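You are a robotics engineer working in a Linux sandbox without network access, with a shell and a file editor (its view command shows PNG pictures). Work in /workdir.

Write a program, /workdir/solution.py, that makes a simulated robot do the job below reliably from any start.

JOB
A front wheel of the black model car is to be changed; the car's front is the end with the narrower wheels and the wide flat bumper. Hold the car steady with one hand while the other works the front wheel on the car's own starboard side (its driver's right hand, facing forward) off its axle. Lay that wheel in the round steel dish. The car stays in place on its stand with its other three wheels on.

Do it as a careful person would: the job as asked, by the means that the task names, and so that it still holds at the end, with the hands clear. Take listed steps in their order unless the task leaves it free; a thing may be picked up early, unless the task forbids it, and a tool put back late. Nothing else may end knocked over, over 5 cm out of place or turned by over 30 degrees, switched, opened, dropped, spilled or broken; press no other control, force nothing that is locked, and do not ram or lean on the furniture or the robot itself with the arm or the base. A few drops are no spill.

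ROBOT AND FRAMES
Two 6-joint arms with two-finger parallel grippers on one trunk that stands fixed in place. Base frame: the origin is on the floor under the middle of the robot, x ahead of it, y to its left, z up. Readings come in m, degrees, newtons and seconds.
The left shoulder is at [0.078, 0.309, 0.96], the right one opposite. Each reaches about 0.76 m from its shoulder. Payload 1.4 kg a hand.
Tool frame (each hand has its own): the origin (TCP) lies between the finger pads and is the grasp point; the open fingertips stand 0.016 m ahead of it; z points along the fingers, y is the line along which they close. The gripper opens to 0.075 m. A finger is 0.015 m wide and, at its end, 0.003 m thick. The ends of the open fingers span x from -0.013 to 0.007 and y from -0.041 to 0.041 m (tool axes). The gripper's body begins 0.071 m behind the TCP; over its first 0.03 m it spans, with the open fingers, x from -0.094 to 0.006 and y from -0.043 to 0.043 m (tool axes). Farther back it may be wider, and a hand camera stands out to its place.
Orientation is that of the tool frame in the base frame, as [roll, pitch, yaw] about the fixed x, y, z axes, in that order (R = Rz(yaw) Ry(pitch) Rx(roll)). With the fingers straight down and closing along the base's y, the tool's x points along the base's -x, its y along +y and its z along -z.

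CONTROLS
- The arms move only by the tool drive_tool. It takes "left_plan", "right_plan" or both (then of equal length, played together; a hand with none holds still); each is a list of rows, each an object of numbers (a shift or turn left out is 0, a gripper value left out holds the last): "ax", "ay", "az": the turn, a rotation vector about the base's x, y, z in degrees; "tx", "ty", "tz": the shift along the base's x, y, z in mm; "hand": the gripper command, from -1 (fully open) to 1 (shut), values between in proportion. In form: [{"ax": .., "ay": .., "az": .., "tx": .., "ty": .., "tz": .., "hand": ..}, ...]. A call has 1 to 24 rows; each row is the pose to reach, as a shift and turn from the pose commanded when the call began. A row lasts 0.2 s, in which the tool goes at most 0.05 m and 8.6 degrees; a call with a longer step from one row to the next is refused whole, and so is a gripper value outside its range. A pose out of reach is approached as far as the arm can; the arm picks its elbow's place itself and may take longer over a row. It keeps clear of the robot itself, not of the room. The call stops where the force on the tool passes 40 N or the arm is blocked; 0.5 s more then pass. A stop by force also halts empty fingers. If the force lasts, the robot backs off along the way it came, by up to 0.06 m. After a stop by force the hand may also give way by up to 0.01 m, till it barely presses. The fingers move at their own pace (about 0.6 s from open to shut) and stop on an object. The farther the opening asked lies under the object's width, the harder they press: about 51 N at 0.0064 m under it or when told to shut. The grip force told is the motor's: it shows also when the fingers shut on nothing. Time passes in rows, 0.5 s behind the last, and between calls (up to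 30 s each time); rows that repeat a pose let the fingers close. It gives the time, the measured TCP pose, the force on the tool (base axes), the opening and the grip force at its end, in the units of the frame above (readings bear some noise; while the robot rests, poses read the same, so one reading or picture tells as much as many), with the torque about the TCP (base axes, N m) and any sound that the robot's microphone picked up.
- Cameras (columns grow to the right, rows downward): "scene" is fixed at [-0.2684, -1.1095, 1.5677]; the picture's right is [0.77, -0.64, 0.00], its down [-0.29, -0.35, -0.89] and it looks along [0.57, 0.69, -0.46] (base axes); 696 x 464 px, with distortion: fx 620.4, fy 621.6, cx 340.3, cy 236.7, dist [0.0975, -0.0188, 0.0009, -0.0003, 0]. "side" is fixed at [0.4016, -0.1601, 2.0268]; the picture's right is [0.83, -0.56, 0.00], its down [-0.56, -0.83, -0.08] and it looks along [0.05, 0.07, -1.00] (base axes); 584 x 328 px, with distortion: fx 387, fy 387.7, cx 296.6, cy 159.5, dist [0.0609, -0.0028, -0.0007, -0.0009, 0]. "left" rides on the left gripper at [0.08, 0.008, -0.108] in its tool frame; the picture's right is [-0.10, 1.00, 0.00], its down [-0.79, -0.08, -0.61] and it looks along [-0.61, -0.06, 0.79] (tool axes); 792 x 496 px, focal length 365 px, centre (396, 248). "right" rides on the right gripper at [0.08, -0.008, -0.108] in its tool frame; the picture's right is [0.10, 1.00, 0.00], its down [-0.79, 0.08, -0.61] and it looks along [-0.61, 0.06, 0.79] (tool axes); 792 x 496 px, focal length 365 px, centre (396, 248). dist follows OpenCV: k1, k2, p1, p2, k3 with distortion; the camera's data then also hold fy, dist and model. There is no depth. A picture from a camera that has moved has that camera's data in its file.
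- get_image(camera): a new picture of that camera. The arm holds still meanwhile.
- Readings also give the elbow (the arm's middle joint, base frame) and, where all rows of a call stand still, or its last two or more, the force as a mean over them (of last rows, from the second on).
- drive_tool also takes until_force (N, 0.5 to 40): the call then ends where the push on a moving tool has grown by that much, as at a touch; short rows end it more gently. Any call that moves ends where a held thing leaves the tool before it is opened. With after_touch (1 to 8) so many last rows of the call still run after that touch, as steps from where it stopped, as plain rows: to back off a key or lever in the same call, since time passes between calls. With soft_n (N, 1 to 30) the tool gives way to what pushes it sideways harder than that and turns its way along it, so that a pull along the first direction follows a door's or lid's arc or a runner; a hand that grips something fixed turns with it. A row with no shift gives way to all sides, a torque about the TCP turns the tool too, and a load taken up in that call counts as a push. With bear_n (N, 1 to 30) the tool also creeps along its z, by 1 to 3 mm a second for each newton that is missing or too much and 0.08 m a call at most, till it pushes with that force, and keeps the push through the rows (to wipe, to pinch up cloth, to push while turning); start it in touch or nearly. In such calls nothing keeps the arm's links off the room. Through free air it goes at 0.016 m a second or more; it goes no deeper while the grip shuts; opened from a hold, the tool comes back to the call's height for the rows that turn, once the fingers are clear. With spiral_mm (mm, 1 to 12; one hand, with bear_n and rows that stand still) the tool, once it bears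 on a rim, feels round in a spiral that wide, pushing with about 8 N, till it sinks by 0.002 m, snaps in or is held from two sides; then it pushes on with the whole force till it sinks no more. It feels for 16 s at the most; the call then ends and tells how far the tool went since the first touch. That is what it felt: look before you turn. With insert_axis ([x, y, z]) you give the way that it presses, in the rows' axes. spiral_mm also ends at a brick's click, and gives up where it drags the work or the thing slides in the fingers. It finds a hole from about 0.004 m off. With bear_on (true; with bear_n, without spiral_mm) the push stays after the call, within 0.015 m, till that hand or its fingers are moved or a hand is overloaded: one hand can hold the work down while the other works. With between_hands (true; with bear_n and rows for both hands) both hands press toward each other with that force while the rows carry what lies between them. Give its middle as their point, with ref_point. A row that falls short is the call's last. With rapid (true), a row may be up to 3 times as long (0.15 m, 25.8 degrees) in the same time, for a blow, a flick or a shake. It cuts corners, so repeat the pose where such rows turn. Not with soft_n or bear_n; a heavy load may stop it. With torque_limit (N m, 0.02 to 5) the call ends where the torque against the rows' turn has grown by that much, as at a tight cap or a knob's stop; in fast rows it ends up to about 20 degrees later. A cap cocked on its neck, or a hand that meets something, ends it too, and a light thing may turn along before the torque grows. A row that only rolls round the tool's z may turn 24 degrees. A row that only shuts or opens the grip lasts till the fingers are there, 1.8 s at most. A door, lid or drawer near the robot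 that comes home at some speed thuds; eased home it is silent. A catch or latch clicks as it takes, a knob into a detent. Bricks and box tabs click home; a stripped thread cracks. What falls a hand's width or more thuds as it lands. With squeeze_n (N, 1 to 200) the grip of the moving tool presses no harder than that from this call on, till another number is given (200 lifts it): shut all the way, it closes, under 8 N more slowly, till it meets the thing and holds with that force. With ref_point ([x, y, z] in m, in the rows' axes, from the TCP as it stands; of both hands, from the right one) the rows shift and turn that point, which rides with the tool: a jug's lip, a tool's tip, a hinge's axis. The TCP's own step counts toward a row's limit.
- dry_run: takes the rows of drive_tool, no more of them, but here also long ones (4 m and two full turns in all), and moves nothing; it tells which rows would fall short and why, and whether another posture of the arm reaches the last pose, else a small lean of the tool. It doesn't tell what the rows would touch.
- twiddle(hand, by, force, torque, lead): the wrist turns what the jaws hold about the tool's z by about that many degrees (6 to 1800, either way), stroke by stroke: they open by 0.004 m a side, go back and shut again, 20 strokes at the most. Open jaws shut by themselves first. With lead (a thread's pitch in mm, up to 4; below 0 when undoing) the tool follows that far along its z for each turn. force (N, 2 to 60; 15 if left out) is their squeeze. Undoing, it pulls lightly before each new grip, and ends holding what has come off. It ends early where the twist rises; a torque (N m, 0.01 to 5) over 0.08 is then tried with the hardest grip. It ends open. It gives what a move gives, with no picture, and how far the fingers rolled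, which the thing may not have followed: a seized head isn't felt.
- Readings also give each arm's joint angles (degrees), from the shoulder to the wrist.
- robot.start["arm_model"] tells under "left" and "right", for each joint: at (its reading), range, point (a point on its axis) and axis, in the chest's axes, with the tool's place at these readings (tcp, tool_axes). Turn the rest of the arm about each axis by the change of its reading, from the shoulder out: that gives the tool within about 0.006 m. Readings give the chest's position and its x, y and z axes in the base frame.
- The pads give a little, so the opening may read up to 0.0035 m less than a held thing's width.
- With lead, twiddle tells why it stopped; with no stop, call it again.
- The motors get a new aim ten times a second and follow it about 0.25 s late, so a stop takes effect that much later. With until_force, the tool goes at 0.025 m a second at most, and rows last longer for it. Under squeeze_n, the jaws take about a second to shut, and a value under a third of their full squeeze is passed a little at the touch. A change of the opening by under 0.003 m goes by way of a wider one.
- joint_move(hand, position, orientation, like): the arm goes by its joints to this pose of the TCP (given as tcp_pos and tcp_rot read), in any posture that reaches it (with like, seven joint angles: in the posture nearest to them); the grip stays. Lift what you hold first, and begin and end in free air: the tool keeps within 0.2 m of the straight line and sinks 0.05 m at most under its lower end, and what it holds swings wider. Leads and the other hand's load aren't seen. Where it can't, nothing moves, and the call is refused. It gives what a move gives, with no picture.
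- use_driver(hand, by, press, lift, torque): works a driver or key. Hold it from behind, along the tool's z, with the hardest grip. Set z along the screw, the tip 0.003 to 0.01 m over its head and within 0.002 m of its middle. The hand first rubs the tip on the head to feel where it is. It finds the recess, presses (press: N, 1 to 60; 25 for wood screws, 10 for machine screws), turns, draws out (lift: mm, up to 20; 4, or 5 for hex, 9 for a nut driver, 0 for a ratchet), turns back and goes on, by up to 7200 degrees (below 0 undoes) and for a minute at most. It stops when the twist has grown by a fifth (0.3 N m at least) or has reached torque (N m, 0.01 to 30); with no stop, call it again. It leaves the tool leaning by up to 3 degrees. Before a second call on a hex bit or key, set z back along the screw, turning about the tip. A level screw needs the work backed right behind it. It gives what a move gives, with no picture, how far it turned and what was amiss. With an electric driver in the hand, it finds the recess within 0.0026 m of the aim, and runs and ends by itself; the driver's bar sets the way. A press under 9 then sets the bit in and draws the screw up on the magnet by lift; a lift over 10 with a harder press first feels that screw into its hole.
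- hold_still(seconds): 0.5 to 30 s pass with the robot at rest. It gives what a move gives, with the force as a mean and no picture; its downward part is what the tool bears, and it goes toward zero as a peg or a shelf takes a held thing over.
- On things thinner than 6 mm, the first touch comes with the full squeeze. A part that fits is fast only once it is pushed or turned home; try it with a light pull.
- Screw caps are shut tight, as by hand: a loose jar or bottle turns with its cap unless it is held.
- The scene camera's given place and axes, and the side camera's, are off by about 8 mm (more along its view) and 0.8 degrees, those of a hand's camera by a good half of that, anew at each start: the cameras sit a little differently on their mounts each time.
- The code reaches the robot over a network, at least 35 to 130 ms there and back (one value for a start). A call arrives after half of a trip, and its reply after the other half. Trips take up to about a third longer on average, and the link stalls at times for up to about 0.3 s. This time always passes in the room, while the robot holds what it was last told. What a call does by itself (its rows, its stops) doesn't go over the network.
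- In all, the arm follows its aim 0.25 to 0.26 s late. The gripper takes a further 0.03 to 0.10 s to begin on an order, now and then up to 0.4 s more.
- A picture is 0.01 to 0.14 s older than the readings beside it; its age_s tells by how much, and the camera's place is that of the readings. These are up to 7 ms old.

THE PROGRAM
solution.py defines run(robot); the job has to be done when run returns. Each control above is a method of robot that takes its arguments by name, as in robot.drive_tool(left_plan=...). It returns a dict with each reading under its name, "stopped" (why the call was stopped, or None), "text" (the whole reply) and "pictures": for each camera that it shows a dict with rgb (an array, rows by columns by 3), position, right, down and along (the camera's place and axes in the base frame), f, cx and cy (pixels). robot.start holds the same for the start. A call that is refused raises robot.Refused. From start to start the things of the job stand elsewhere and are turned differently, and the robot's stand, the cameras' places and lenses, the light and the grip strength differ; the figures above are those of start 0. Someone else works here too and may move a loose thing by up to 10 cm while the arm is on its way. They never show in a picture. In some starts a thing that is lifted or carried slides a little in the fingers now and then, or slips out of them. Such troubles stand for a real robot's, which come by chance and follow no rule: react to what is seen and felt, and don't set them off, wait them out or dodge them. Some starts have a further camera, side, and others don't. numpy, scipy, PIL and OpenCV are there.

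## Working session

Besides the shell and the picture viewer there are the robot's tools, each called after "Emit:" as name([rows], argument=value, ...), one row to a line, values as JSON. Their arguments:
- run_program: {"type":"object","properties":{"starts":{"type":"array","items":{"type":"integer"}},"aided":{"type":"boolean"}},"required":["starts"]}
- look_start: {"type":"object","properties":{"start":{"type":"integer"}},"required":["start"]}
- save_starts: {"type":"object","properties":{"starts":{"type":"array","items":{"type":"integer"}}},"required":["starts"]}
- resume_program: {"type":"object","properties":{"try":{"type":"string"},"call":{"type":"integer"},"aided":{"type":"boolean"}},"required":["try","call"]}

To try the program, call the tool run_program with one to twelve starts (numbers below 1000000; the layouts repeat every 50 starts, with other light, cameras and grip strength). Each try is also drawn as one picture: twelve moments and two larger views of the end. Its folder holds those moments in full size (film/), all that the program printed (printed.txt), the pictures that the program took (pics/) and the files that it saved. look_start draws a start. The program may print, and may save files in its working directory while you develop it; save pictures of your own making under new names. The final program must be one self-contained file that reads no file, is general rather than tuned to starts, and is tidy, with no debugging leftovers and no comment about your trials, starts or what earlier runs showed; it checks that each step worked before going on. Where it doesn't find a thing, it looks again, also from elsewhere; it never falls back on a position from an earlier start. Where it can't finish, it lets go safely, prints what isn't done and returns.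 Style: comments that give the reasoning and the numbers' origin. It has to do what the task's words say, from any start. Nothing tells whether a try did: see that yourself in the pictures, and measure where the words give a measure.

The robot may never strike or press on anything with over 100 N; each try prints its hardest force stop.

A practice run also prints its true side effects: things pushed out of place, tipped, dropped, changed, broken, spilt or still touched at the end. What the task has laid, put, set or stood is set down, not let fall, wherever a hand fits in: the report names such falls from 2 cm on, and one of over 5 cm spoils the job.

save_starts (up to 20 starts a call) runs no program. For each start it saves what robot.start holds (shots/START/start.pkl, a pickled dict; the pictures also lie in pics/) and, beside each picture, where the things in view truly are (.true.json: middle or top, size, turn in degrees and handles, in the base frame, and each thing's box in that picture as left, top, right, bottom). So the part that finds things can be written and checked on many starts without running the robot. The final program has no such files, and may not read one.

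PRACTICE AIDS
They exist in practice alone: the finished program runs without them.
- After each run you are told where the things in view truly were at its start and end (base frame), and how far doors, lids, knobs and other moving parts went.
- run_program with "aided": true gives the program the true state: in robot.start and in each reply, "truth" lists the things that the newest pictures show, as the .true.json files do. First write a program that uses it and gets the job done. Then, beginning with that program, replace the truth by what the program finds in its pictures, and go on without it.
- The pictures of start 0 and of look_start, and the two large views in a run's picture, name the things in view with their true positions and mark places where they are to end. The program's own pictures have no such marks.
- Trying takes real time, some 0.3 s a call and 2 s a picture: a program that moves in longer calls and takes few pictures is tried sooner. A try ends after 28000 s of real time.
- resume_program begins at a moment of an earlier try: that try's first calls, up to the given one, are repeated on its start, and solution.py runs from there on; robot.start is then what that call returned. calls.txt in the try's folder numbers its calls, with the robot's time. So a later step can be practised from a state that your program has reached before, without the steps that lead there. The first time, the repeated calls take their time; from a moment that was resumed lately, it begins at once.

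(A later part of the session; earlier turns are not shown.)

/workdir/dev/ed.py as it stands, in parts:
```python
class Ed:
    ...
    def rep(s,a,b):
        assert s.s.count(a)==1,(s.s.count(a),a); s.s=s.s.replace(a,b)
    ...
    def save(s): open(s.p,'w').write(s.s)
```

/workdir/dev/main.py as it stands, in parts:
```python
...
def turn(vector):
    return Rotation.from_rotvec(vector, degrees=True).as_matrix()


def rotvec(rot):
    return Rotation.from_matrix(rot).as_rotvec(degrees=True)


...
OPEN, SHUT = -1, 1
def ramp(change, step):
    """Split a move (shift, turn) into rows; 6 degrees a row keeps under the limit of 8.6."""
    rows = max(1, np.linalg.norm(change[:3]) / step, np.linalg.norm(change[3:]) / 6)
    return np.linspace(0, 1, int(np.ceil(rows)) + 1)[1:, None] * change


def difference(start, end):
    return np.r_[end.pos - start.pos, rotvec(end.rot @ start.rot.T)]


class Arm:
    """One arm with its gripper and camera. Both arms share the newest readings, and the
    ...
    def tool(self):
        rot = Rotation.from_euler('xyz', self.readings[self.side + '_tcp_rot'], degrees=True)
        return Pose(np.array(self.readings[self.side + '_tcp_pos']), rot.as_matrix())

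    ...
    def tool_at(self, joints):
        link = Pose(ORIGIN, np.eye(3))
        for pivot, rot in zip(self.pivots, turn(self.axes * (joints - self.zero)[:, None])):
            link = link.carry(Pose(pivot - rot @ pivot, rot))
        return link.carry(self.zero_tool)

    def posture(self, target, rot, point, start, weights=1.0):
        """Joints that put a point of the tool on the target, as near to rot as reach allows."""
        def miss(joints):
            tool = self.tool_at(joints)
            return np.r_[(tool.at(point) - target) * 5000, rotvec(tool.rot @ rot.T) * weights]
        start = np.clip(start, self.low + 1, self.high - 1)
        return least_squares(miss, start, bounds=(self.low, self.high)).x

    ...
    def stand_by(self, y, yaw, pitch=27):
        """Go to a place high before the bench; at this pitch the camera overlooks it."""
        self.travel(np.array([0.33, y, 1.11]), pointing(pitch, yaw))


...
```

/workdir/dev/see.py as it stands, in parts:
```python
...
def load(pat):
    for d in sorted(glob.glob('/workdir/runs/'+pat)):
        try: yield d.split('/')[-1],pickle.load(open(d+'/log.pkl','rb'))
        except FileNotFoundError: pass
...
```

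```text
truly, at the end (base frame, m): model car middle [0.534, 0.019, 0.936], turned -90.0 degrees; right front axle middle [0.422, -0.097, 0.896], turned to -0.0 degrees (shut 0.0, open 360.0); steel parts dish middle [0.542, -0.512, 0.871], turned 51.0 degrees; rear wheel middle [0.412, 0.194, 0.901], turned -86.0 degrees; front wheel middle [0.428, -0.097, 0.896], turned -86.0 degrees; spur gear middle [0.468, 0.151, 0.906], turned to 0.0 degrees (shut 0.0, open 360.0); pinion gear middle [0.473, 0.118, 0.91], turned to -0.0 degrees (shut 0.0, open 360.0); right rear battery strap middle [0.443, 0.083, 0.896], turned -90.0 degrees; red battery lead middle [0.444, -0.021, 0.908]; body clip middle [0.481, -0.146, 0.914], turned -65.0 degrees; black battery lead middle [0.45, -0.021, 0.909]; pliers middle [0.446, -0.227, 0.857], turned -153.0 degrees; pack A connector middle [0.443, 0.034, 0.907], turned to -0.0 degrees (shut 0.0, open 40.0); right body post middle [0.485, -0.145, 0.909], turned to -0.0 degrees (shut -90.0, open 90.0); right front battery strap middle [0.449, -0.01, 0.895], turned -90.0 degrees; right battery plug middle [0.444, 0.01, 0.907], turned 4.0 degrees
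truly, parts that move: right front axle turns from 0 (shut) to 360 (open) degrees: -0 at the start, -0 to -0 on the way, -0 at the end; right body post turns from -90 (shut) to 90 (open) degrees: -0 at the start, -0 to -0 on the way, -0 at the end; pliers handle turns from 0 (shut) to 32 (open) degrees: 0 at the start, 0 to 0 on the way, 0 at the end; pack A connector turns from 0 (shut) to 40 (open) degrees: -0 at the start, -0 to -0 on the way, -0 at the end; car power switch slides from 0 (shut) to 4 (open) mm: 0 at the start, 0 to 0 on the way, 0 at the end; spur gear turns from 0 (shut) to 360 (open) degrees: 0 at the start, 0 to 0 on the way, 0 at the end; pinion gear turns from 0 (shut) to 360 (open) degrees: -0 at the start, -0 to -0 on the way, -0 at the end
Setback: a move of the right arm was refused: row 1 steps farther than a row can; nothing moved.
Setback: a move of the right arm was refused: row 1 steps farther than a row can; nothing moved.
Setback: a move of the right arm was refused: row 1 steps farther than a row can; nothing moved.
Setback: a move of the right arm was refused: row 1 steps farther than a row can; nothing moved.
Setback: a move of the right arm was refused: row 1 steps farther than a row can; nothing moved.
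Setback: a move of the right arm was refused: row 1 steps farther than a row can; nothing moved.
Setback: a move of the right arm was refused: row 1 steps farther than a row can; nothing moved.
Not done: the hands are not clear, as a move of the right arm was refused: row 1 steps farther than a row can; nothing moved.
Not done: the wheel is still on the car.

start 511: the program ran to its end; ended at 96 s after 70 calls; force stops 0; side effects: none; picture: runs/067_start511/film.png
truly, at the start (base frame, m): model car middle [0.634, 0.069, 0.936], turned -90.0 degrees; steel parts dish middle [0.607, -0.418, 0.871], turned 88.0 degrees; front wheel middle [0.528, -0.047, 0.896], turned -86.0 degrees; pliers middle [0.546, -0.177, 0.857], turned -153.0 degrees; pliers handle middle [0.539, -0.208, 0.858], turned to 0.0 degrees (shut 0.0, open 32.0); body clip middle [0.581, -0.096, 0.914], turned -65.0 degrees; right body post middle [0.585, -0.095, 0.909], turned to -0.0 degrees (shut -90.0, open 90.0); red battery lead middle [0.544, 0.029, 0.908]; black battery lead middle [0.55, 0.029, 0.909]; right front battery strap middle [0.549, 0.04, 0.895], turned -90.0 degrees; right battery plug middle [0.544, 0.06, 0.907], turned 3.0 degrees; pack A connector middle [0.543, 0.084, 0.907], turned to -0.0 degrees (shut 0.0, open 40.0); rear wheel middle [0.512, 0.244, 0.901], turned -86.0 degrees; battery pack middle [0.538, 0.098, 0.9], turned -87.0 degrees; right rear battery strap middle [0.543, 0.133, 0.896], turned -90.0 degrees; left body post middle [0.676, -0.091, 0.909], turned to -0.0 degrees (shut -90.0, open 90.0)
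truly, at the end (base frame, m): model car middle [0.634, 0.069, 0.936], turned -90.0 degrees; right front axle middle [0.522, -0.047, 0.896], turned to 5.2 degrees (shut 0.0, open 360.0); steel parts dish middle [0.607, -0.418, 0.871], turned 88.0 degrees; rear wheel middle [0.512, 0.244, 0.901], turned -86.0 degrees; right rear battery strap middle [0.543, 0.133, 0.896], turned -90.0 degrees; pack A connector middle [0.543, 0.084, 0.907], turned to -0.0 degrees (shut 0.0, open 40.0); right battery plug middle [0.544, 0.06, 0.907], turned 3.0 degrees; pinion gear middle [0.574, 0.168, 0.91], turned to 29.8 degrees (shut 0.0, open 360.0); spur gear middle [0.568, 0.201, 0.906], turned to -10.3 degrees (shut 0.0, open 360.0); battery pack middle [0.538, 0.098, 0.9], turned -87.0 degrees; red battery lead middle [0.544, 0.029, 0.907]; right front battery strap middle [0.549, 0.04, 0.895], turned -90.0 degrees; black battery lead middle [0.55, 0.029, 0.909]; car power switch middle [0.59, 0.037, 0.915], slid to -0.0 (shut 0.0, open 0.004); front wheel middle [0.606, -0.413, 0.881], turned 172.0 degrees; cooling fan middle [0.622, 0.086, 0.916], turned to 0.0 degrees (shut 0.0, open 360.0)
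truly, parts that move: pliers handle turns from 0 (shut) to 32 (open) degrees: 0 at the start, 0 to 0 on the way, 0 at the end; right body post turns from -90 (shut) to 90 (open) degrees: -0 at the start, -0 to -0 on the way, -0 at the end; pack A connector turns from 0 (shut) to 40 (open) degrees: -0 at the start, -0 to -0 on the way, -0 at the end; left body post turns from -90 (shut) to 90 (open) degrees: -0 at the start, -0 to -0 on the way, 0 at the end; spur gear turns from 0 (shut) to 360 (open) degrees: 0 at the start, -10.3 to 0 on the way, -10.3 at the end; pinion gear turns from 0 (shut) to 360 (open) degrees: -0 at the start, -0 to 29.8 on the way, 29.8 at the end; right front axle turns from 0 (shut) to 360 (open) degrees: -0 at the start, -0 to 5.2 on the way, 5.2 at the end; right steering knuckle turns from -14 (shut) to 14 (open) degrees: 0 at the start, -0.4 to 0 on the way, -0.4 at the end
The starboard front wheel is off the car and lies in the dish.

start 512: the program ran to its end; ended at 101 s after 73 calls; force stops 0; side effects: none; picture: runs/067_start512/film.png
truly, at the start (base frame, m): model car middle [0.584, 0.069, 0.936], turned -90.0 degrees; steel parts dish middle [0.585, -0.413, 0.871], turned -36.0 degrees; rear wheel middle [0.462, 0.244, 0.901], turned -86.0 degrees; right rear battery strap middle [0.493, 0.133, 0.896], turned -90.0 degrees; pack A connector middle [0.493, 0.084, 0.907], turned to -0.0 degrees (shut 0.0, open 40.0); pliers middle [0.496, -0.177, 0.857], turned -153.0 degrees; front wheel middle [0.478, -0.047, 0.896], turned -86.0 degrees; right battery plug middle [0.494, 0.06, 0.907], turned 3.0 degrees; battery pack middle [0.488, 0.098, 0.9], turned -87.0 degrees; pliers handle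 middle [0.489, -0.208, 0.858], turned to 0.0 degrees (shut 0.0, open 32.0); pinion gear middle [0.523, 0.168, 0.91], turned to -0.0 degrees (shut 0.0, open 360.0); body clip middle [0.531, -0.096, 0.914], turned -65.0 degrees; red battery lead middle [0.494, 0.029, 0.908]; spur gear middle [0.518, 0.201, 0.906], turned to 0.0 degrees (shut 0.0, open 360.0); right front battery strap middle [0.499, 0.04, 0.895], turned -90.0 degrees; right body post middle [0.535, -0.095, 0.909], turned to -0.0 degrees (shut -90.0, open 90.0)
truly, at the end (base frame, m): model car middle [0.585, 0.069, 0.936], turned -90.0 degrees; right front axle middle [0.473, -0.048, 0.896], turned to 9.3 degrees (shut 0.0, open 360.0); steel parts dish middle [0.585, -0.413, 0.871], turned -36.0 degrees; rear wheel middle [0.462, 0.243, 0.901], turned -86.0 degrees; right rear battery strap middle [0.493, 0.132, 0.896], turned -90.0 degrees; pack A connector middle [0.493, 0.083, 0.907], turned to -0.0 degrees (shut 0.0, open 40.0); pinion gear middle [0.524, 0.167, 0.91], turned to 53.6 degrees (shut 0.0, open 360.0); spur gear middle [0.518, 0.2, 0.906], turned to -18.6 degrees (shut 0.0, open 360.0); battery pack middle [0.488, 0.097, 0.9], turned -86.0 degrees; red battery lead middle [0.495, 0.028, 0.907]; right front battery strap middle [0.499, 0.039, 0.895], turned -90.0 degrees; black battery lead middle [0.501, 0.028, 0.909]; car power switch middle [0.54, 0.036, 0.915], slid to 0.0 (shut 0.0, open 0.004); right steering knuckle middle [0.484, -0.048, 0.896], turned to -2.7 degrees (shut -14.0, open 14.0); front wheel middle [0.584, -0.409, 0.881], turned 179.0 degrees; pliers handle middle [0.489, -0.208, 0.858], turned to 0.0 degrees (shut 0.0, open 32.0)
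truly, parts that move: pack A connector turns from 0 (shut) to 40 (open) degrees: -0 at the start, -0 to -0 on the way, -0 at the end; pliers handle turns from 0 (shut) to 32 (open) degrees: 0 at the start, 0 to 0 on the way, 0 at the end; pinion gear turns from 0 (shut) to 360 (open) degrees: -0 at the start, -0 to 53.6 on the way, 53.6 at the end; spur gear turns from 0 (shut) to 360 (open) degrees: 0 at the start, -18.6 to 0 on the way, -18.6 at the end; right body post turns from -90 (shut) to 90 (open) degrees: -0 at the start, -0 to -0 on the way, 0 at the end; right front axle turns from 0 (shut) to 360 (open) degrees: -0 at the start, -0 to 9.4 on the way, 9.3 at the end; right rear axle turns from 0 (shut) to 360 (open) degrees: -0 at the start, -0 to -0 on the way, -0 at the end; car power switch slides from 0 (shut) to 4 (open) mm: 0 at the start, 0 to 0 on the way, 0 at the end
The starboard front wheel is off the car and lies in the dish.

start 513: the program ran to its end; ended at 101 s after 71 calls; force stops 0; side effects: none; picture: runs/067_start513/film.png
truly, at the start (base frame, m): model car middle [0.584, 0.119, 0.936], turned -90.0 degrees; right front axle middle [0.472, 0.003, 0.896], turned to -0.0 degrees (shut 0.0, open 360.0); steel parts dish middle [0.697, -0.356, 0.871], turned 75.0 degrees; right rear battery strap middle [0.493, 0.183, 0.896], turned -90.0 degrees; pack A connector middle [0.493, 0.134, 0.907], turned to -0.0 degrees (shut 0.0, open 40.0); rear wheel middle [0.462, 0.294, 0.901], turned -86.0 degrees; right battery plug middle [0.494, 0.11, 0.907], turned 3.0 degrees; battery pack middle [0.488, 0.148, 0.9], turned -87.0 degrees; right front battery strap middle [0.499, 0.09, 0.895], turned -90.0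 degrees; pinion gear middle [0.523, 0.218, 0.91], turned to -0.0 degrees (shut 0.0, open 360.0); front wheel middle [0.478, 0.003, 0.896], turned -86.0 degrees; spur gear middle [0.518, 0.251, 0.906], turned to 0.0 degrees (shut 0.0, open 360.0); pliers middle [0.496, -0.127, 0.857], turned -153.0 degrees; right steering knuckle middle [0.484, 0.003, 0.896], turned to 0.0 degrees (shut -14.0, open 14.0); pliers handle middle [0.489, -0.158, 0.858], turned to 0.0 degrees (shut 0.0, open 32.0); body clip middle [0.531, -0.046, 0.914], turned -65.0 degrees
truly, at the end (base frame, m): model car middle [0.585, 0.119, 0.936], turned -90.0 degrees; right front axle middle [0.474, 0.002, 0.896], turned to 12.1 degrees (shut 0.0, open 360.0); steel parts dish middle [0.697, -0.357, 0.871], turned 74.0 degrees; pack A connector middle [0.494, 0.134, 0.907], turned to -0.0 degrees (shut 0.0, open 40.0); right rear battery strap middle [0.494, 0.182, 0.896], turned -90.0 degrees; red battery lead middle [0.496, 0.078, 0.908]; battery pack middle [0.489, 0.148, 0.9], turned -86.0 degrees; black battery lead middle [0.502, 0.078, 0.909]; rear wheel middle [0.462, 0.293, 0.901], turned -86.0 degrees; right front battery strap middle [0.5, 0.089, 0.895], turned -90.0 degrees; pinion gear middle [0.524, 0.218, 0.91], turned to 69.9 degrees (shut 0.0, open 360.0); spur gear middle [0.518, 0.251, 0.906], turned to -24.2 degrees (shut 0.0, open 360.0); car power switch middle [0.541, 0.086, 0.915], slid to -0.0 (shut 0.0, open 0.004); right steering knuckle middle [0.485, 0.003, 0.896], turned to -0.5 degrees (shut -14.0, open 14.0); car stand middle [0.573, 0.118, 0.863], turned -90.0 degrees; body clip middle [0.533, -0.047, 0.914], turned -65.0 degrees
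truly, parts that move: right front axle turns from 0 (shut) to 360 (open) degrees: -0 at the start, -0 to 12.5 on the way, 12.1 at the end; pack A connector turns from 0 (shut) to 40 (open) degrees: -0 at the start, -0 to -0 on the way, -0 at the end; pinion gear turns from 0 (shut) to 360 (open) degrees: -0 at the start, -0 to 69.9 on the way, 69.9 at the end; spur gear turns from 0 (shut) to 360 (open) degrees: 0 at the start, -24.2 to 0 on the way, -24.2 at the end; right steering knuckle turns from -14 (shut) to 14 (open) degrees: 0 at the start, -0.5 to 0 on the way, -0.5 at the end; pliers handle turns from 0 (shut) to 32 (open) degrees: 0 at the start, 0 to 0 on the way, 0 at the end; right body post turns from -90 (shut) to 90 (open) degrees: -0 at the start, -0 to -0 on the way, 0 at the end; car power switch slides from 0 (shut) to 4 (open) mm: 0 at the start, 0 to 0 on the way, -0 at the end
The starboard front wheel is off the car and lies in the dish.

start 514: the program ran to its end; ended at 91 s after 69 calls; force stops 0; side effects: none; picture: runs/067_start514/film.png
truly, at the start (base frame, m): model car middle [0.534, 0.069, 0.936], turned -90.0 degrees; right front axle middle [0.422, -0.047, 0.896], turned to -0.0 degrees (shut 0.0, open 360.0); steel parts dish middle [0.533, -0.405, 0.871], turned 145.0 degrees; front wheel middle [0.428, -0.047, 0.896], turned -86.0 degrees; body clip middle [0.481, -0.096, 0.914], turned -65.0 degrees; pliers middle [0.446, -0.177, 0.857], turned -153.0 degrees; right body post middle [0.485, -0.095, 0.909], turned to -0.0 degrees (shut -90.0, open 90.0); right front battery strap middle [0.449, 0.04, 0.895], turned -90.0 degrees; right battery plug middle [0.444, 0.06, 0.907], turned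 4.0 degrees; pliers handle middle [0.439, -0.208, 0.858], turned to 0.0 degrees (shut 0.0, open 32.0); pack A connector middle [0.443, 0.084, 0.907], turned to -0.0 degrees (shut 0.0, open 40.0); car power switch middle [0.49, 0.037, 0.915], slid to 0.0 (shut 0.0, open 0.004); rear wheel middle [0.412, 0.244, 0.901], turned -86.0 degrees; battery pack middle [0.438, 0.098, 0.9], turned -86.0 degrees; right rear battery strap middle [0.443, 0.133, 0.896], turned -90.0 degrees; body clip middle [0.574, -0.087, 0.914], turned -144.0 degrees
truly, at the end (base frame, m): model car middle [0.536, 0.069, 0.936], turned -89.0 degrees; right front axle middle [0.425, -0.049, 0.896], turned to 7.3 degrees (shut 0.0, open 360.0); steel parts dish middle [0.533, -0.405, 0.871], turned 145.0 degrees; rear wheel middle [0.412, 0.242, 0.901], turned -86.0 degrees; right rear battery strap middle [0.444, 0.131, 0.896], turned -89.0 degrees; pinion gear middle [0.474, 0.167, 0.91], turned to 42.0 degrees (shut 0.0, open 360.0); pack A connector middle [0.444, 0.083, 0.907], turned to -0.0 degrees (shut 0.0, open 40.0); spur gear middle [0.468, 0.2, 0.906], turned to -14.5 degrees (shut 0.0, open 360.0); right battery plug middle [0.446, 0.058, 0.907], turned 4.0 degrees; battery pack middle [0.439, 0.097, 0.9], turned -86.0 degrees; red battery lead middle [0.446, 0.028, 0.907]; black battery lead middle [0.452, 0.028, 0.909]; right front battery strap middle [0.451, 0.039, 0.895], turned -89.0 degrees; car power switch middle [0.492, 0.036, 0.915], slid to 0.0 (shut 0.0, open 0.004); cooling fan middle [0.523, 0.085, 0.916], turned to -0.0 degrees (shut 0.0, open 360.0); front wheel middle [0.532, -0.402, 0.881], turned -165.0 degrees
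truly, parts that move: right front axle turns from 0 (shut) to 360 (open) degrees: -0 at the start, -0 to 7.3 on the way, 7.3 at the end; right body post turns from -90 (shut) to 90 (open) degrees: -0 at the start, -0 to -0 on the way, -0 at the end; pliers handle turns from 0 (shut) to 32 (open) degrees: 0 at the start, 0 to 0 on the way, 0 at the end; pack A connector turns from 0 (shut) to 40 (open) degrees: -0 at the start, -0 to -0 on the way, -0 at the end; car power switch slides from 0 (shut) to 4 (open) mm: 0 at the start, 0 to 0 on the way, 0 at the end; spur gear turns from 0 (shut) to 360 (open) degrees: 0 at the start, -14.5 to 0 on the way, -14.5 at the end; pinion gear turns from 0 (shut) to 360 (open) degrees: -0 at the start, -0 to 42 on the way, 42 at the end; cooling fan turns from 0 (shut) to 360 (open) degrees: 0 at the start, 0 to 0 on the way, -0 at the end
The starboard front wheel is off the car and lies in the dish.

start 515: the program ran to its end; ended at 91 s after 66 calls; force stops 0; side effects: none; picture: runs/067_start515/film.png
truly, at the start (base frame, m): model car middle [0.634, 0.119, 0.936], turned -90.0 degrees; right front axle middle [0.522, 0.002, 0.896], turned to -0.0 degrees (shut 0.0, open 360.0); steel parts dish middle [0.633, -0.382, 0.871], turned -142.0 degrees; pack A connector middle [0.543, 0.134, 0.907], turned to -0.0 degrees (shut 0.0, open 40.0); right battery plug middle [0.544, 0.11, 0.907], turned 3.0 degrees; right rear battery strap middle [0.543, 0.183, 0.896], turned -90.0 degrees; red battery lead middle [0.544, 0.079, 0.908]; battery pack middle [0.538, 0.148, 0.9], turned -87.0 degrees; right front battery strap middle [0.549, 0.09, 0.895], turned -90.0 degrees; black battery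 lead middle [0.55, 0.079, 0.909]; right rear axle middle [0.508, 0.294, 0.901], turned to -0.0 degrees (shut 0.0, open 360.0); rear wheel middle [0.512, 0.294, 0.901], turned -86.0 degrees; front wheel middle [0.528, 0.003, 0.896], turned -86.0 degrees; right steering knuckle middle [0.534, 0.003, 0.896], turned to 0.0 degrees (shut -14.0, open 14.0); pinion gear middle [0.573, 0.218, 0.91], turned to -0.0 degrees (shut 0.0, open 360.0); spur gear middle [0.568, 0.251, 0.906], turned to 0.0 degrees (shut 0.0, open 360.0)
truly, at the end (base frame, m): model car middle [0.635, 0.119, 0.936], turned -90.0 degrees; right front axle middle [0.523, 0.002, 0.896], turned to 7.4 degrees (shut 0.0, open 360.0); steel parts dish middle [0.633, -0.382, 0.871], turned -142.0 degrees; pack A connector middle [0.543, 0.134, 0.907], turned to -0.0 degrees (shut 0.0, open 40.0); right battery plug middle [0.545, 0.109, 0.907], turned 4.0 degrees; right rear battery strap middle [0.543, 0.182, 0.896], turned -90.0 degrees; red battery lead middle [0.544, 0.078, 0.907]; black battery lead middle [0.551, 0.078, 0.909]; rear wheel middle [0.512, 0.293, 0.901], turned -86.0 degrees; battery pack middle [0.538, 0.148, 0.9], turned -86.0 degrees; right front battery strap middle [0.549, 0.089, 0.895], turned -90.0 degrees; pinion gear middle [0.573, 0.218, 0.91], turned to 42.9 degrees (shut 0.0, open 360.0); spur gear middle [0.568, 0.251, 0.906], turned to -14.8 degrees (shut 0.0, open 360.0); car power switch middle [0.59, 0.086, 0.915], slid to 0.0 (shut 0.0, open 0.004); right steering knuckle middle [0.534, 0.003, 0.896], turned to -0.4 degrees (shut -14.0, open 14.0); cooling fan middle [0.622, 0.135, 0.916], turned to 0.0 degrees (shut 0.0, open 360.0)
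truly, parts that move: right front axle turns from 0 (shut) to 360 (open) degrees: -0 at the start, -0 to 8 on the way, 7.4 at the end; pack A connector turns from 0 (shut) to 40 (open) degrees: -0 at the start, -0 to -0 on the way, -0 at the end; right rear axle turns from 0 (shut) to 360 (open) degrees: -0 at the start, -0 to -0 on the way, -0 at the end; right steering knuckle turns from -14 (shut) to 14 (open) degrees: 0 at the start, -0.4 to 0 on the way, -0.4 at the end; pinion gear turns from 0 (shut) to 360 (open) degrees: -0 at the start, -0 to 42.9 on the way, 42.9 at the end; spur gear turns from 0 (shut) to 360 (open) degrees: 0 at the start, -14.8 to 0 on the way, -14.8 at the end; pliers handle turns from 0 (shut) to 32 (open) degrees: 0 at the start, 0 to 0 on the way, 0 at the end; car power switch slides from 0 (shut) to 4 (open) mm: 0 at the start, 0 to 0 on the way, 0 at the end
The starboard front wheel is off the car and lies in the dish.
```

```bash
cd /workdir && ls runs/067_start510 runs/067_start510/pics; cut -c1-330 runs/067_start510/calls.txt | head -60
```

```text
runs/067_start510:
calls.txt
film
film.png
pics
printed.txt
solution.py

runs/067_start510/pics:
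000_left.json
000_left.png
000_right.json
000_right.png
000_scene.json
000_scene.png
000_side.json
000_side.png
005_left.json
005_left.png
011_left.json
011_left.png
018_left.json
018_left.png
025_left.json
025_left.png
032_left.json
032_left.png
039_left.json
039_left.png
045_left.json
045_left.png
1 1.2 s drive_tool
2 2.4 s drive_tool
3 5.3 s drive_tool
4 5.3 s get_image
5 6.5 s drive_tool
6 7.9 s drive_tool
7 9.1 s drive_tool
8 9.9 s drive_tool
9 9.9 s get_image
10 11.1 s drive_tool
11 12.5 s drive_tool
12 13.7 s drive_tool
13 14.5 s drive_tool
14 14.5 s get_image
15 15.8 s drive_tool
16 17.2 s drive_tool
17 18.3 s drive_tool
18 19.1 s drive_tool
19 19.2 s get_image
20 20.4 s drive_tool
21 21.8 s drive_tool
22 23.0 s drive_tool
23 23.8 s drive_tool
24 23.8 s get_image
25 25.1 s drive_tool
26 26.5 s drive_tool
27 27.7 s drive_tool
28 28.4 s drive_tool
29 28.5 s get_image
30 29.7 s drive_tool
31 31.1 s drive_tool
32 32.3 s drive_tool
33 33.1 s drive_tool
34 33.1 s get_image
35 34.3 s drive_tool
36 35.6 s drive_tool
```

View /workdir/runs/067_start510/film.png

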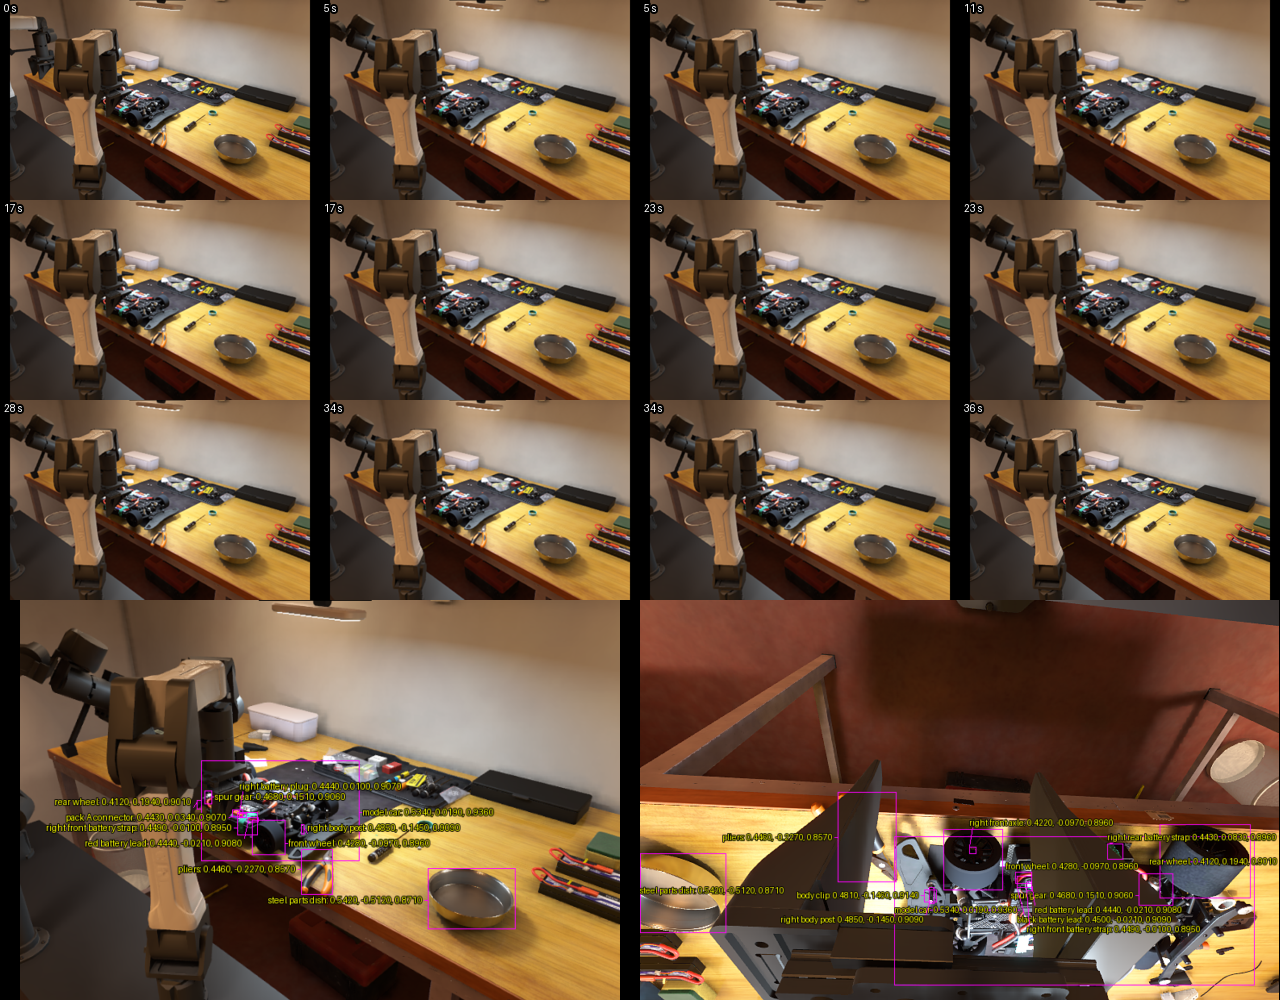

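View /workdir/runs/067_start505/film.png

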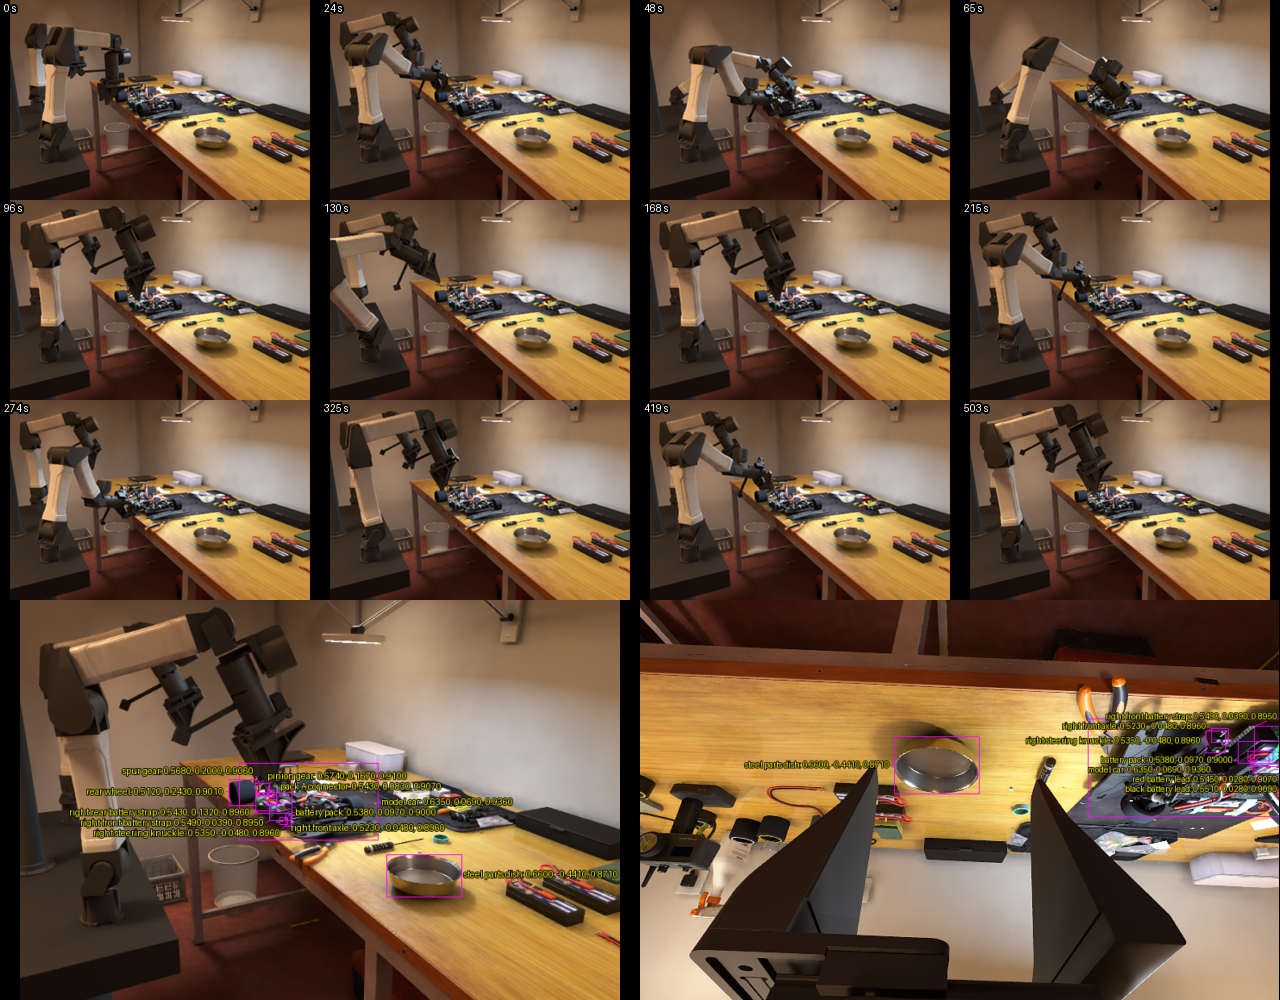

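Emit:
save_starts(starts=[510])

```text
shots/510: start.pkl, pics/000_scene.true.json, pics/000_right.true.json, pics/000_left.true.json, pics/000_side.true.json
```

```bash
cd /workdir && cat > /tmp/t510.py <<'E'
import pickle,sys,glob
sys.path.insert(0,'dev')
import numpy as np
np.set_printoptions(precision=3,suppress=True,linewidth=150)
import main as m
class R:
    class Refused(Exception): pass
    def __init__(s,st): s.start=st
st=pickle.load(open('shots/510/start.pkl','rb'))
r=R(st)
a=m.Arm(r,'right',dict(st),{})
print(a.joints,a.low,a.high)
print(st['arm_model']['right']['range'])
print(a.tool.pos, st['right_tcp_rot'], m.difference(a.tool,a.tool_at(a.joints)))
def drive(ch,**k):
    ch=np.array(ch); print(np.c_[ch[:,:3]*1000,ch[:,3:]])
a.drive=drive
a.stand_by(-0.2,0,62)
print(len(glob.glob('shots/*/start.pkl')))
E
python /tmp/t510.py
```

```text
[36.6  1.5 90.7 87.7 90.1 36.4] [-142.  -82.   40.  -82.    8. -112.] [167. 112. 169.  82. 172. 112.]
[[-148.0, 173.0], [-88.0, 118.0], [0.0, 0.0], [2.0, 175.0], [-88.0, 88.0], [2.0, 178.0], [-118.0, 118.0]]
[ 0.237 -0.137  1.034] [-180.0, 0.2, -179.8] [-0.    -0.     0.    -0.019  0.062 -0.005]
[[  8.467  -5.754   6.881   2.535  -8.376   0.09 ]
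 [ 16.929 -11.509  13.827   0.698 -11.984   0.027]
 [ 25.391 -17.264  20.755   0.029 -16.855  -0.049]
 [ 33.855 -23.018  27.673   0.039 -22.473  -0.066]
 [ 42.318 -28.773  34.591   0.049 -28.091  -0.082]
 [ 50.782 -34.527  41.509   0.059 -33.709  -0.098]
 [ 59.245 -40.282  48.427   0.069 -39.327  -0.115]
 [ 67.709 -46.036  55.345   0.078 -44.945  -0.131]
 [ 76.173 -51.791  62.264   0.088 -50.564  -0.147]
 [ 84.636 -57.545  69.182   0.098 -56.182  -0.164]
 [ 93.1   -63.3    76.1     0.108 -61.8    -0.18 ]]
51
```

```bash
cd /workdir && cp dev/main.py dev/main_v50.py && cat dev/ed.py && python - <<'E'
import sys
sys.path.insert(0,'dev')
from ed import Ed
e=Ed()
e.rep('''def ramp(change, step):
    """Split a move (shift, turn) into rows; 6 degrees a row keeps under the limit of 8.6."""
    rows = max(1, np.linalg.norm(change[:3]) / step, np.linalg.norm(change[3:]) / 6)
''','''def ramp(change, step, angle=6):
    """Split a move (shift, turn) into equal rows of at most this step and angle."""
    rows = max(1, np.linalg.norm(change[:3]) / step, np.linalg.norm(change[3:]) / angle)
''')
e.rep('''OPEN, SHUT = -1, 1
''','''OPEN, SHUT = -1, 1
LONGEST_ROW = 0.048, 8.2  # the robot refuses more than 0.05 m or 8.6 degrees a row
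MOST_ROWS = 24            # and more rows than this in one call
''')
e.rep('''        rows = []
        for pose in path[:24]:
            joints = self.posture(pose.pos, pose.rot, point, joints)
            rows.append(difference(tool, self.tool_at(joints)))
        self.drive(rows)
        if len(path) > 24:
''','''        rows, last = [], np.zeros(6)
        for pose in path:
            joints = self.posture(pose.pos, pose.rot, point, joints)
            # Where a joint's stop bends the path, a step may need more than one row.
            rows.extend(last + ramp(difference(tool, self.tool_at(joints)) - last, *LONGEST_ROW))
            last = rows[-1]
        self.drive(rows[:MOST_ROWS])
        if len(rows) > MOST_ROWS:
''')
e.save()
E
awk 'length>100' dev/main.py
cat > /tmp/tall.py <<'E'
import pickle,sys,glob
sys.path.insert(0,'dev')
import numpy as np
np.set_printoptions(precision=1,suppress=True,linewidth=150)
import main as m, main_v50 as old
class R:
    class Refused(Exception): pass
    def __init__(s,st): s.start=st
for mod in (old,m):
  out=[]
  J=[]
  for f in sorted(glob.glob('shots/*/start.pkl')):
    st=pickle.load(open(f,'rb'))
    for side,y in (('left',0.2),('right',-0.2)):
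        a=mod.Arm(R(st),side,dict(st),{})
        J.append(np.r_[a.joints,a.tool.pos*1000*[1,np.sign(y),1]])
        def drive(ch,**k):
            ch=np.vstack([np.zeros(6),ch])
            d=np.linalg.norm(np.diff(ch[:,:3],axis=0),axis=1).max()
            r=max(np.linalg.norm(m.rotvec(m.turn(b[3:])@m.turn(c[3:]).T)) for b,c in zip(ch[1:],ch))
            out.append((r,d,len(ch)-1,f,side))
        a.drive=drive
        a.stand_by(y,0,62)
  print(mod.__name__,[(round(o[0],2),round(o[1],3))+o[2:] for o in sorted(out)[-4:]])
print(np.min(J,0),np.max(J,0))
E
python /tmp/tall.py; sed -n 1,200p dev/harness.py | head -120; cat dev/track.py
```

```text
class Ed:
    def __init__(s,p='/workdir/dev/main.py'): s.p=p; s.s=open(p).read()
    def rep(s,a,b):
        assert s.s.count(a)==1,(s.s.count(a),a); s.s=s.s.replace(a,b)
    def between(s,a,b,new):
        i=s.s.index(a); j=s.s.index(b,i) if b else len(s.s); s.s=s.s[:i]+new+s.s[j:]
    def save(s): open(s.p,'w').write(s.s)
main_v50 [(np.float64(6.03), np.float64(0.016), 11, 'shots/21/start.pkl', 'right'), (np.float64(6.52), np.float64(0.016), 11, 'shots/18/start.pkl', 'right'), (np.float64(8.47), np.float64(0.013), 11, 'shots/27/start.pkl', 'right'), (np.float64(8.75), np.float64(0.012), 11, 'shots/510/start.pkl', 'right')]
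main [(np.float64(5.91), np.float64(0.011), 11, 'shots/43/start.pkl', 'left'), (np.float64(5.93), np.float64(0.016), 11, 'shots/1/start.pkl', 'right'), (np.float64(6.03), np.float64(0.016), 11, 'shots/21/start.pkl', 'right'), (np.float64(6.52), np.float64(0.016), 11, 'shots/18/start.pkl', 'right')]
[ -38.1    1.5   79.1   82.3   89.4  -37.8  236.9   67.  1010.2] [  43.2   15.7   92.6   87.7   90.8   43.7  307.7  481.8 1034.2]


# ---- development harness
import pickle, sys, traceback
_run = run
LOG, NOTES = [], []
_NAMES = {id(v): k for k, v in dict(WHEEL=WHEEL, LOOSE_WHEEL=LOOSE_WHEEL, CAR=CAR, NOSE=NOSE, DISH=DISH).items()}
def _caller():
    f = sys._getframe(2); names = []
    while f and f.f_code.co_name != 'run': names.append(f.f_code.co_name); f = f.f_back
    return '/'.join(n for n in names[::-1] if n not in ('drive', 'look', '_wrapped', '<listcomp>', '<lambda>', 'attempt', 'fetch_wheel', 'loosen_wheel'))
def _meddle(s, kw, who): return kw
class _Robot:
    def __init__(s, r): s.r, s.start, s.Refused, s.last, s.T = r, r.start, r.Refused, r.start, {}
    def drive_tool(s, **kw):
        kw = _meddle(s, kw, _caller())
        r = s.last = s.r.drive_tool(**kw); side = list(kw)[0].split('_')[0]; who = _caller()
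        short = [r[k] for k in r if 'reach' in k]; row = kw[side + '_plan'][-1]
        NOTES.append('%.1f %s %s d%s -> %s F%s w%.4f q%s %s' % (r['t'], side[0], who, [round(row[k]) for k in ('tx', 'ty', 'tz')], r[side + '_tcp_pos'], r[side + '_contact_force'], r[side + '_width'], [round(x) for x in r[side + '_joint angles']], r.get('heard', '') + (' L%s' % r['left_tcp_pos'] if side == 'right' and ('pull' in who or 'take_over' in who) else '')))
        if short or r['stopped'] or r.get('heard', 'pop') != 'pop': print('!!', r['t'], side, who, str(short)[:130], r['stopped'], r.get('heard')); NOTES.append('!! %s %s' % (short, r['stopped']))
        return r
    def get_image(s, camera):
        r = s.r.get_image(camera=camera); pic = dict(r['pictures'][camera])
        pic['png'] = cv2.imencode('.jpg', np.asarray(pic.pop('rgb')), [cv2.IMWRITE_JPEG_QUALITY, 97, cv2.IMWRITE_JPEG_SAMPLING_FACTOR, cv2.IMWRITE_JPEG_SAMPLING_FACTOR_444])[1]
        LOG.append(dict(tag=_caller(), cam=camera, pic=pic, fits=[], state={k: v for k, v in s.last.items() if k not in ('pictures', 'text', 'truth', 'arm_model')}, truth=r.get('truth')))
        return r
_depth = [0]
def _spy(name):
    inner = getattr(View, name)
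    def _wrapped(self, model, pose, *a):
        _depth[0] += 1; out = inner(self, model, pose, *a); _depth[0] -= 1
        if not _depth[0]:
            LOG[-1]['mount'] = (self.pos - LOG[-1]['pic']['position']) @ self.axes
            LOG[-1]['fits'].append((_NAMES.get(id(model)), tuple(pose), tuple(out), name, a))
            NOTES.append('    #%d %s %s %s %.2f d%s r%s' % (len(LOG) - 1, LOG[-1]['tag'], _NAMES.get(id(model)), out.pos.round(4), out.score, ((out.pos - pose.pos) * 1000).round(), rotvec(out.rot).round(1)))
        return out
    setattr(View, name, _wrapped)
_spy('refine'); _spy('search')
def run(robot):
    np.set_printoptions(precision=4, suppress=True)
    try: _run(_Robot(robot))
    finally:
        pickle.dump(LOG, open('log.pkl', 'wb')); open('notes.txt', 'w').write('\n'.join(NOTES) + '\n')
import pickle,sys,glob
for d in sorted(glob.glob('/workdir/runs/'+sys.argv[1])):
    L=pickle.load(open(d+'/log.pkl','rb')); last={}
    for i,e in enumerate(L):
        for x in e['truth'] or []:
            if x['name'] in('front wheel','model car') and not (x['name']=='front wheel' and x['centre'][2]==0.896):
                v=(x['centre'],x.get('turn',x.get('yaw')))
                if last.get(x['name'])!=v and 'lay_in' not in e['tag']: print(d[-3:],i,e['state']['t'],e['tag'][-22:],x['name'],v)
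                last[x['name']]=v
```

```bash
cd /workdir && sed -n 40,66p runs/067_start505/calls.txt; ls runs/067_start505/film; ls runs/067_start505/pics | grep png | head -30 | tr '\n' ' '
```

```text
40 51.9 s get_image
41 53.3 s drive_tool
42 54.1 s drive_tool
43 54.9 s drive_tool
44 55.7 s drive_tool
45 55.8 s get_image
46 57.4 s drive_tool
47 58.8 s drive_tool
48 58.9 s get_image
49 59.7 s drive_tool
50 60.5 s drive_tool
51 61.7 s drive_tool
52 63.1 s drive_tool
53 65.5 s drive_tool
54 67.2 s drive_tool
55 68.7 s drive_tool
56 70.4 s drive_tool
57 73.1 s drive_tool
58 76.3 s drive_tool
59 76.4 s get_image
60 78.1 s drive_tool
61 78.2 s get_image
62 86.6 s drive_tool
63 86.6 s get_image
64 95.7 s drive_tool
65 95.8 s get_image
66 105.5 s drive_tool
00_0s.png
01_24s.png
02_48s.png
03_65s.png
04_96s.png
05_130s.png
06_168s.png
07_215s.png
08_274s.png
09_325s.png
10_419s.png
11_503s.png
000_left.png 000_right.png 000_scene.png 000_side.png 005_left.png 008_right.png 011_left.png 013_right.png 016_right.png 020_right.png 027_right.png 031_left.png 033_left.png 040_right.png 048_right.png 054_right.png 058_left.png 071_right.png 073_right.png 077_right.png 080_right.png 083_right.png 086_right.png 090_left.png 093_right.png 096_left.png 098_right.png 102_right.png 108_right.png 110_right.png 
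```

```bash
cd /workdir && python - <<'E'
from PIL import Image
a=Image.open('runs/067_start505/film/03_65s.png').convert('RGB'); print(a.size)
b=Image.open('runs/067_start505/pics/054_right.png').convert('RGB')
c=Image.open('runs/067_start505/pics/058_left.png').convert('RGB')
W=Image.new('RGB',(1500,800))
a=a.resize((860,int(860*a.size[1]/a.size[0])))
W.paste(a,(0,0)); W.paste(b.resize((640,400)),(860,0)); W.paste(c.resize((640,400)),(860,400))
W.save('pics/m505.png')
E
cat dev/main.py dev/harness.py > solution.py
```

```text
(640, 400)
```

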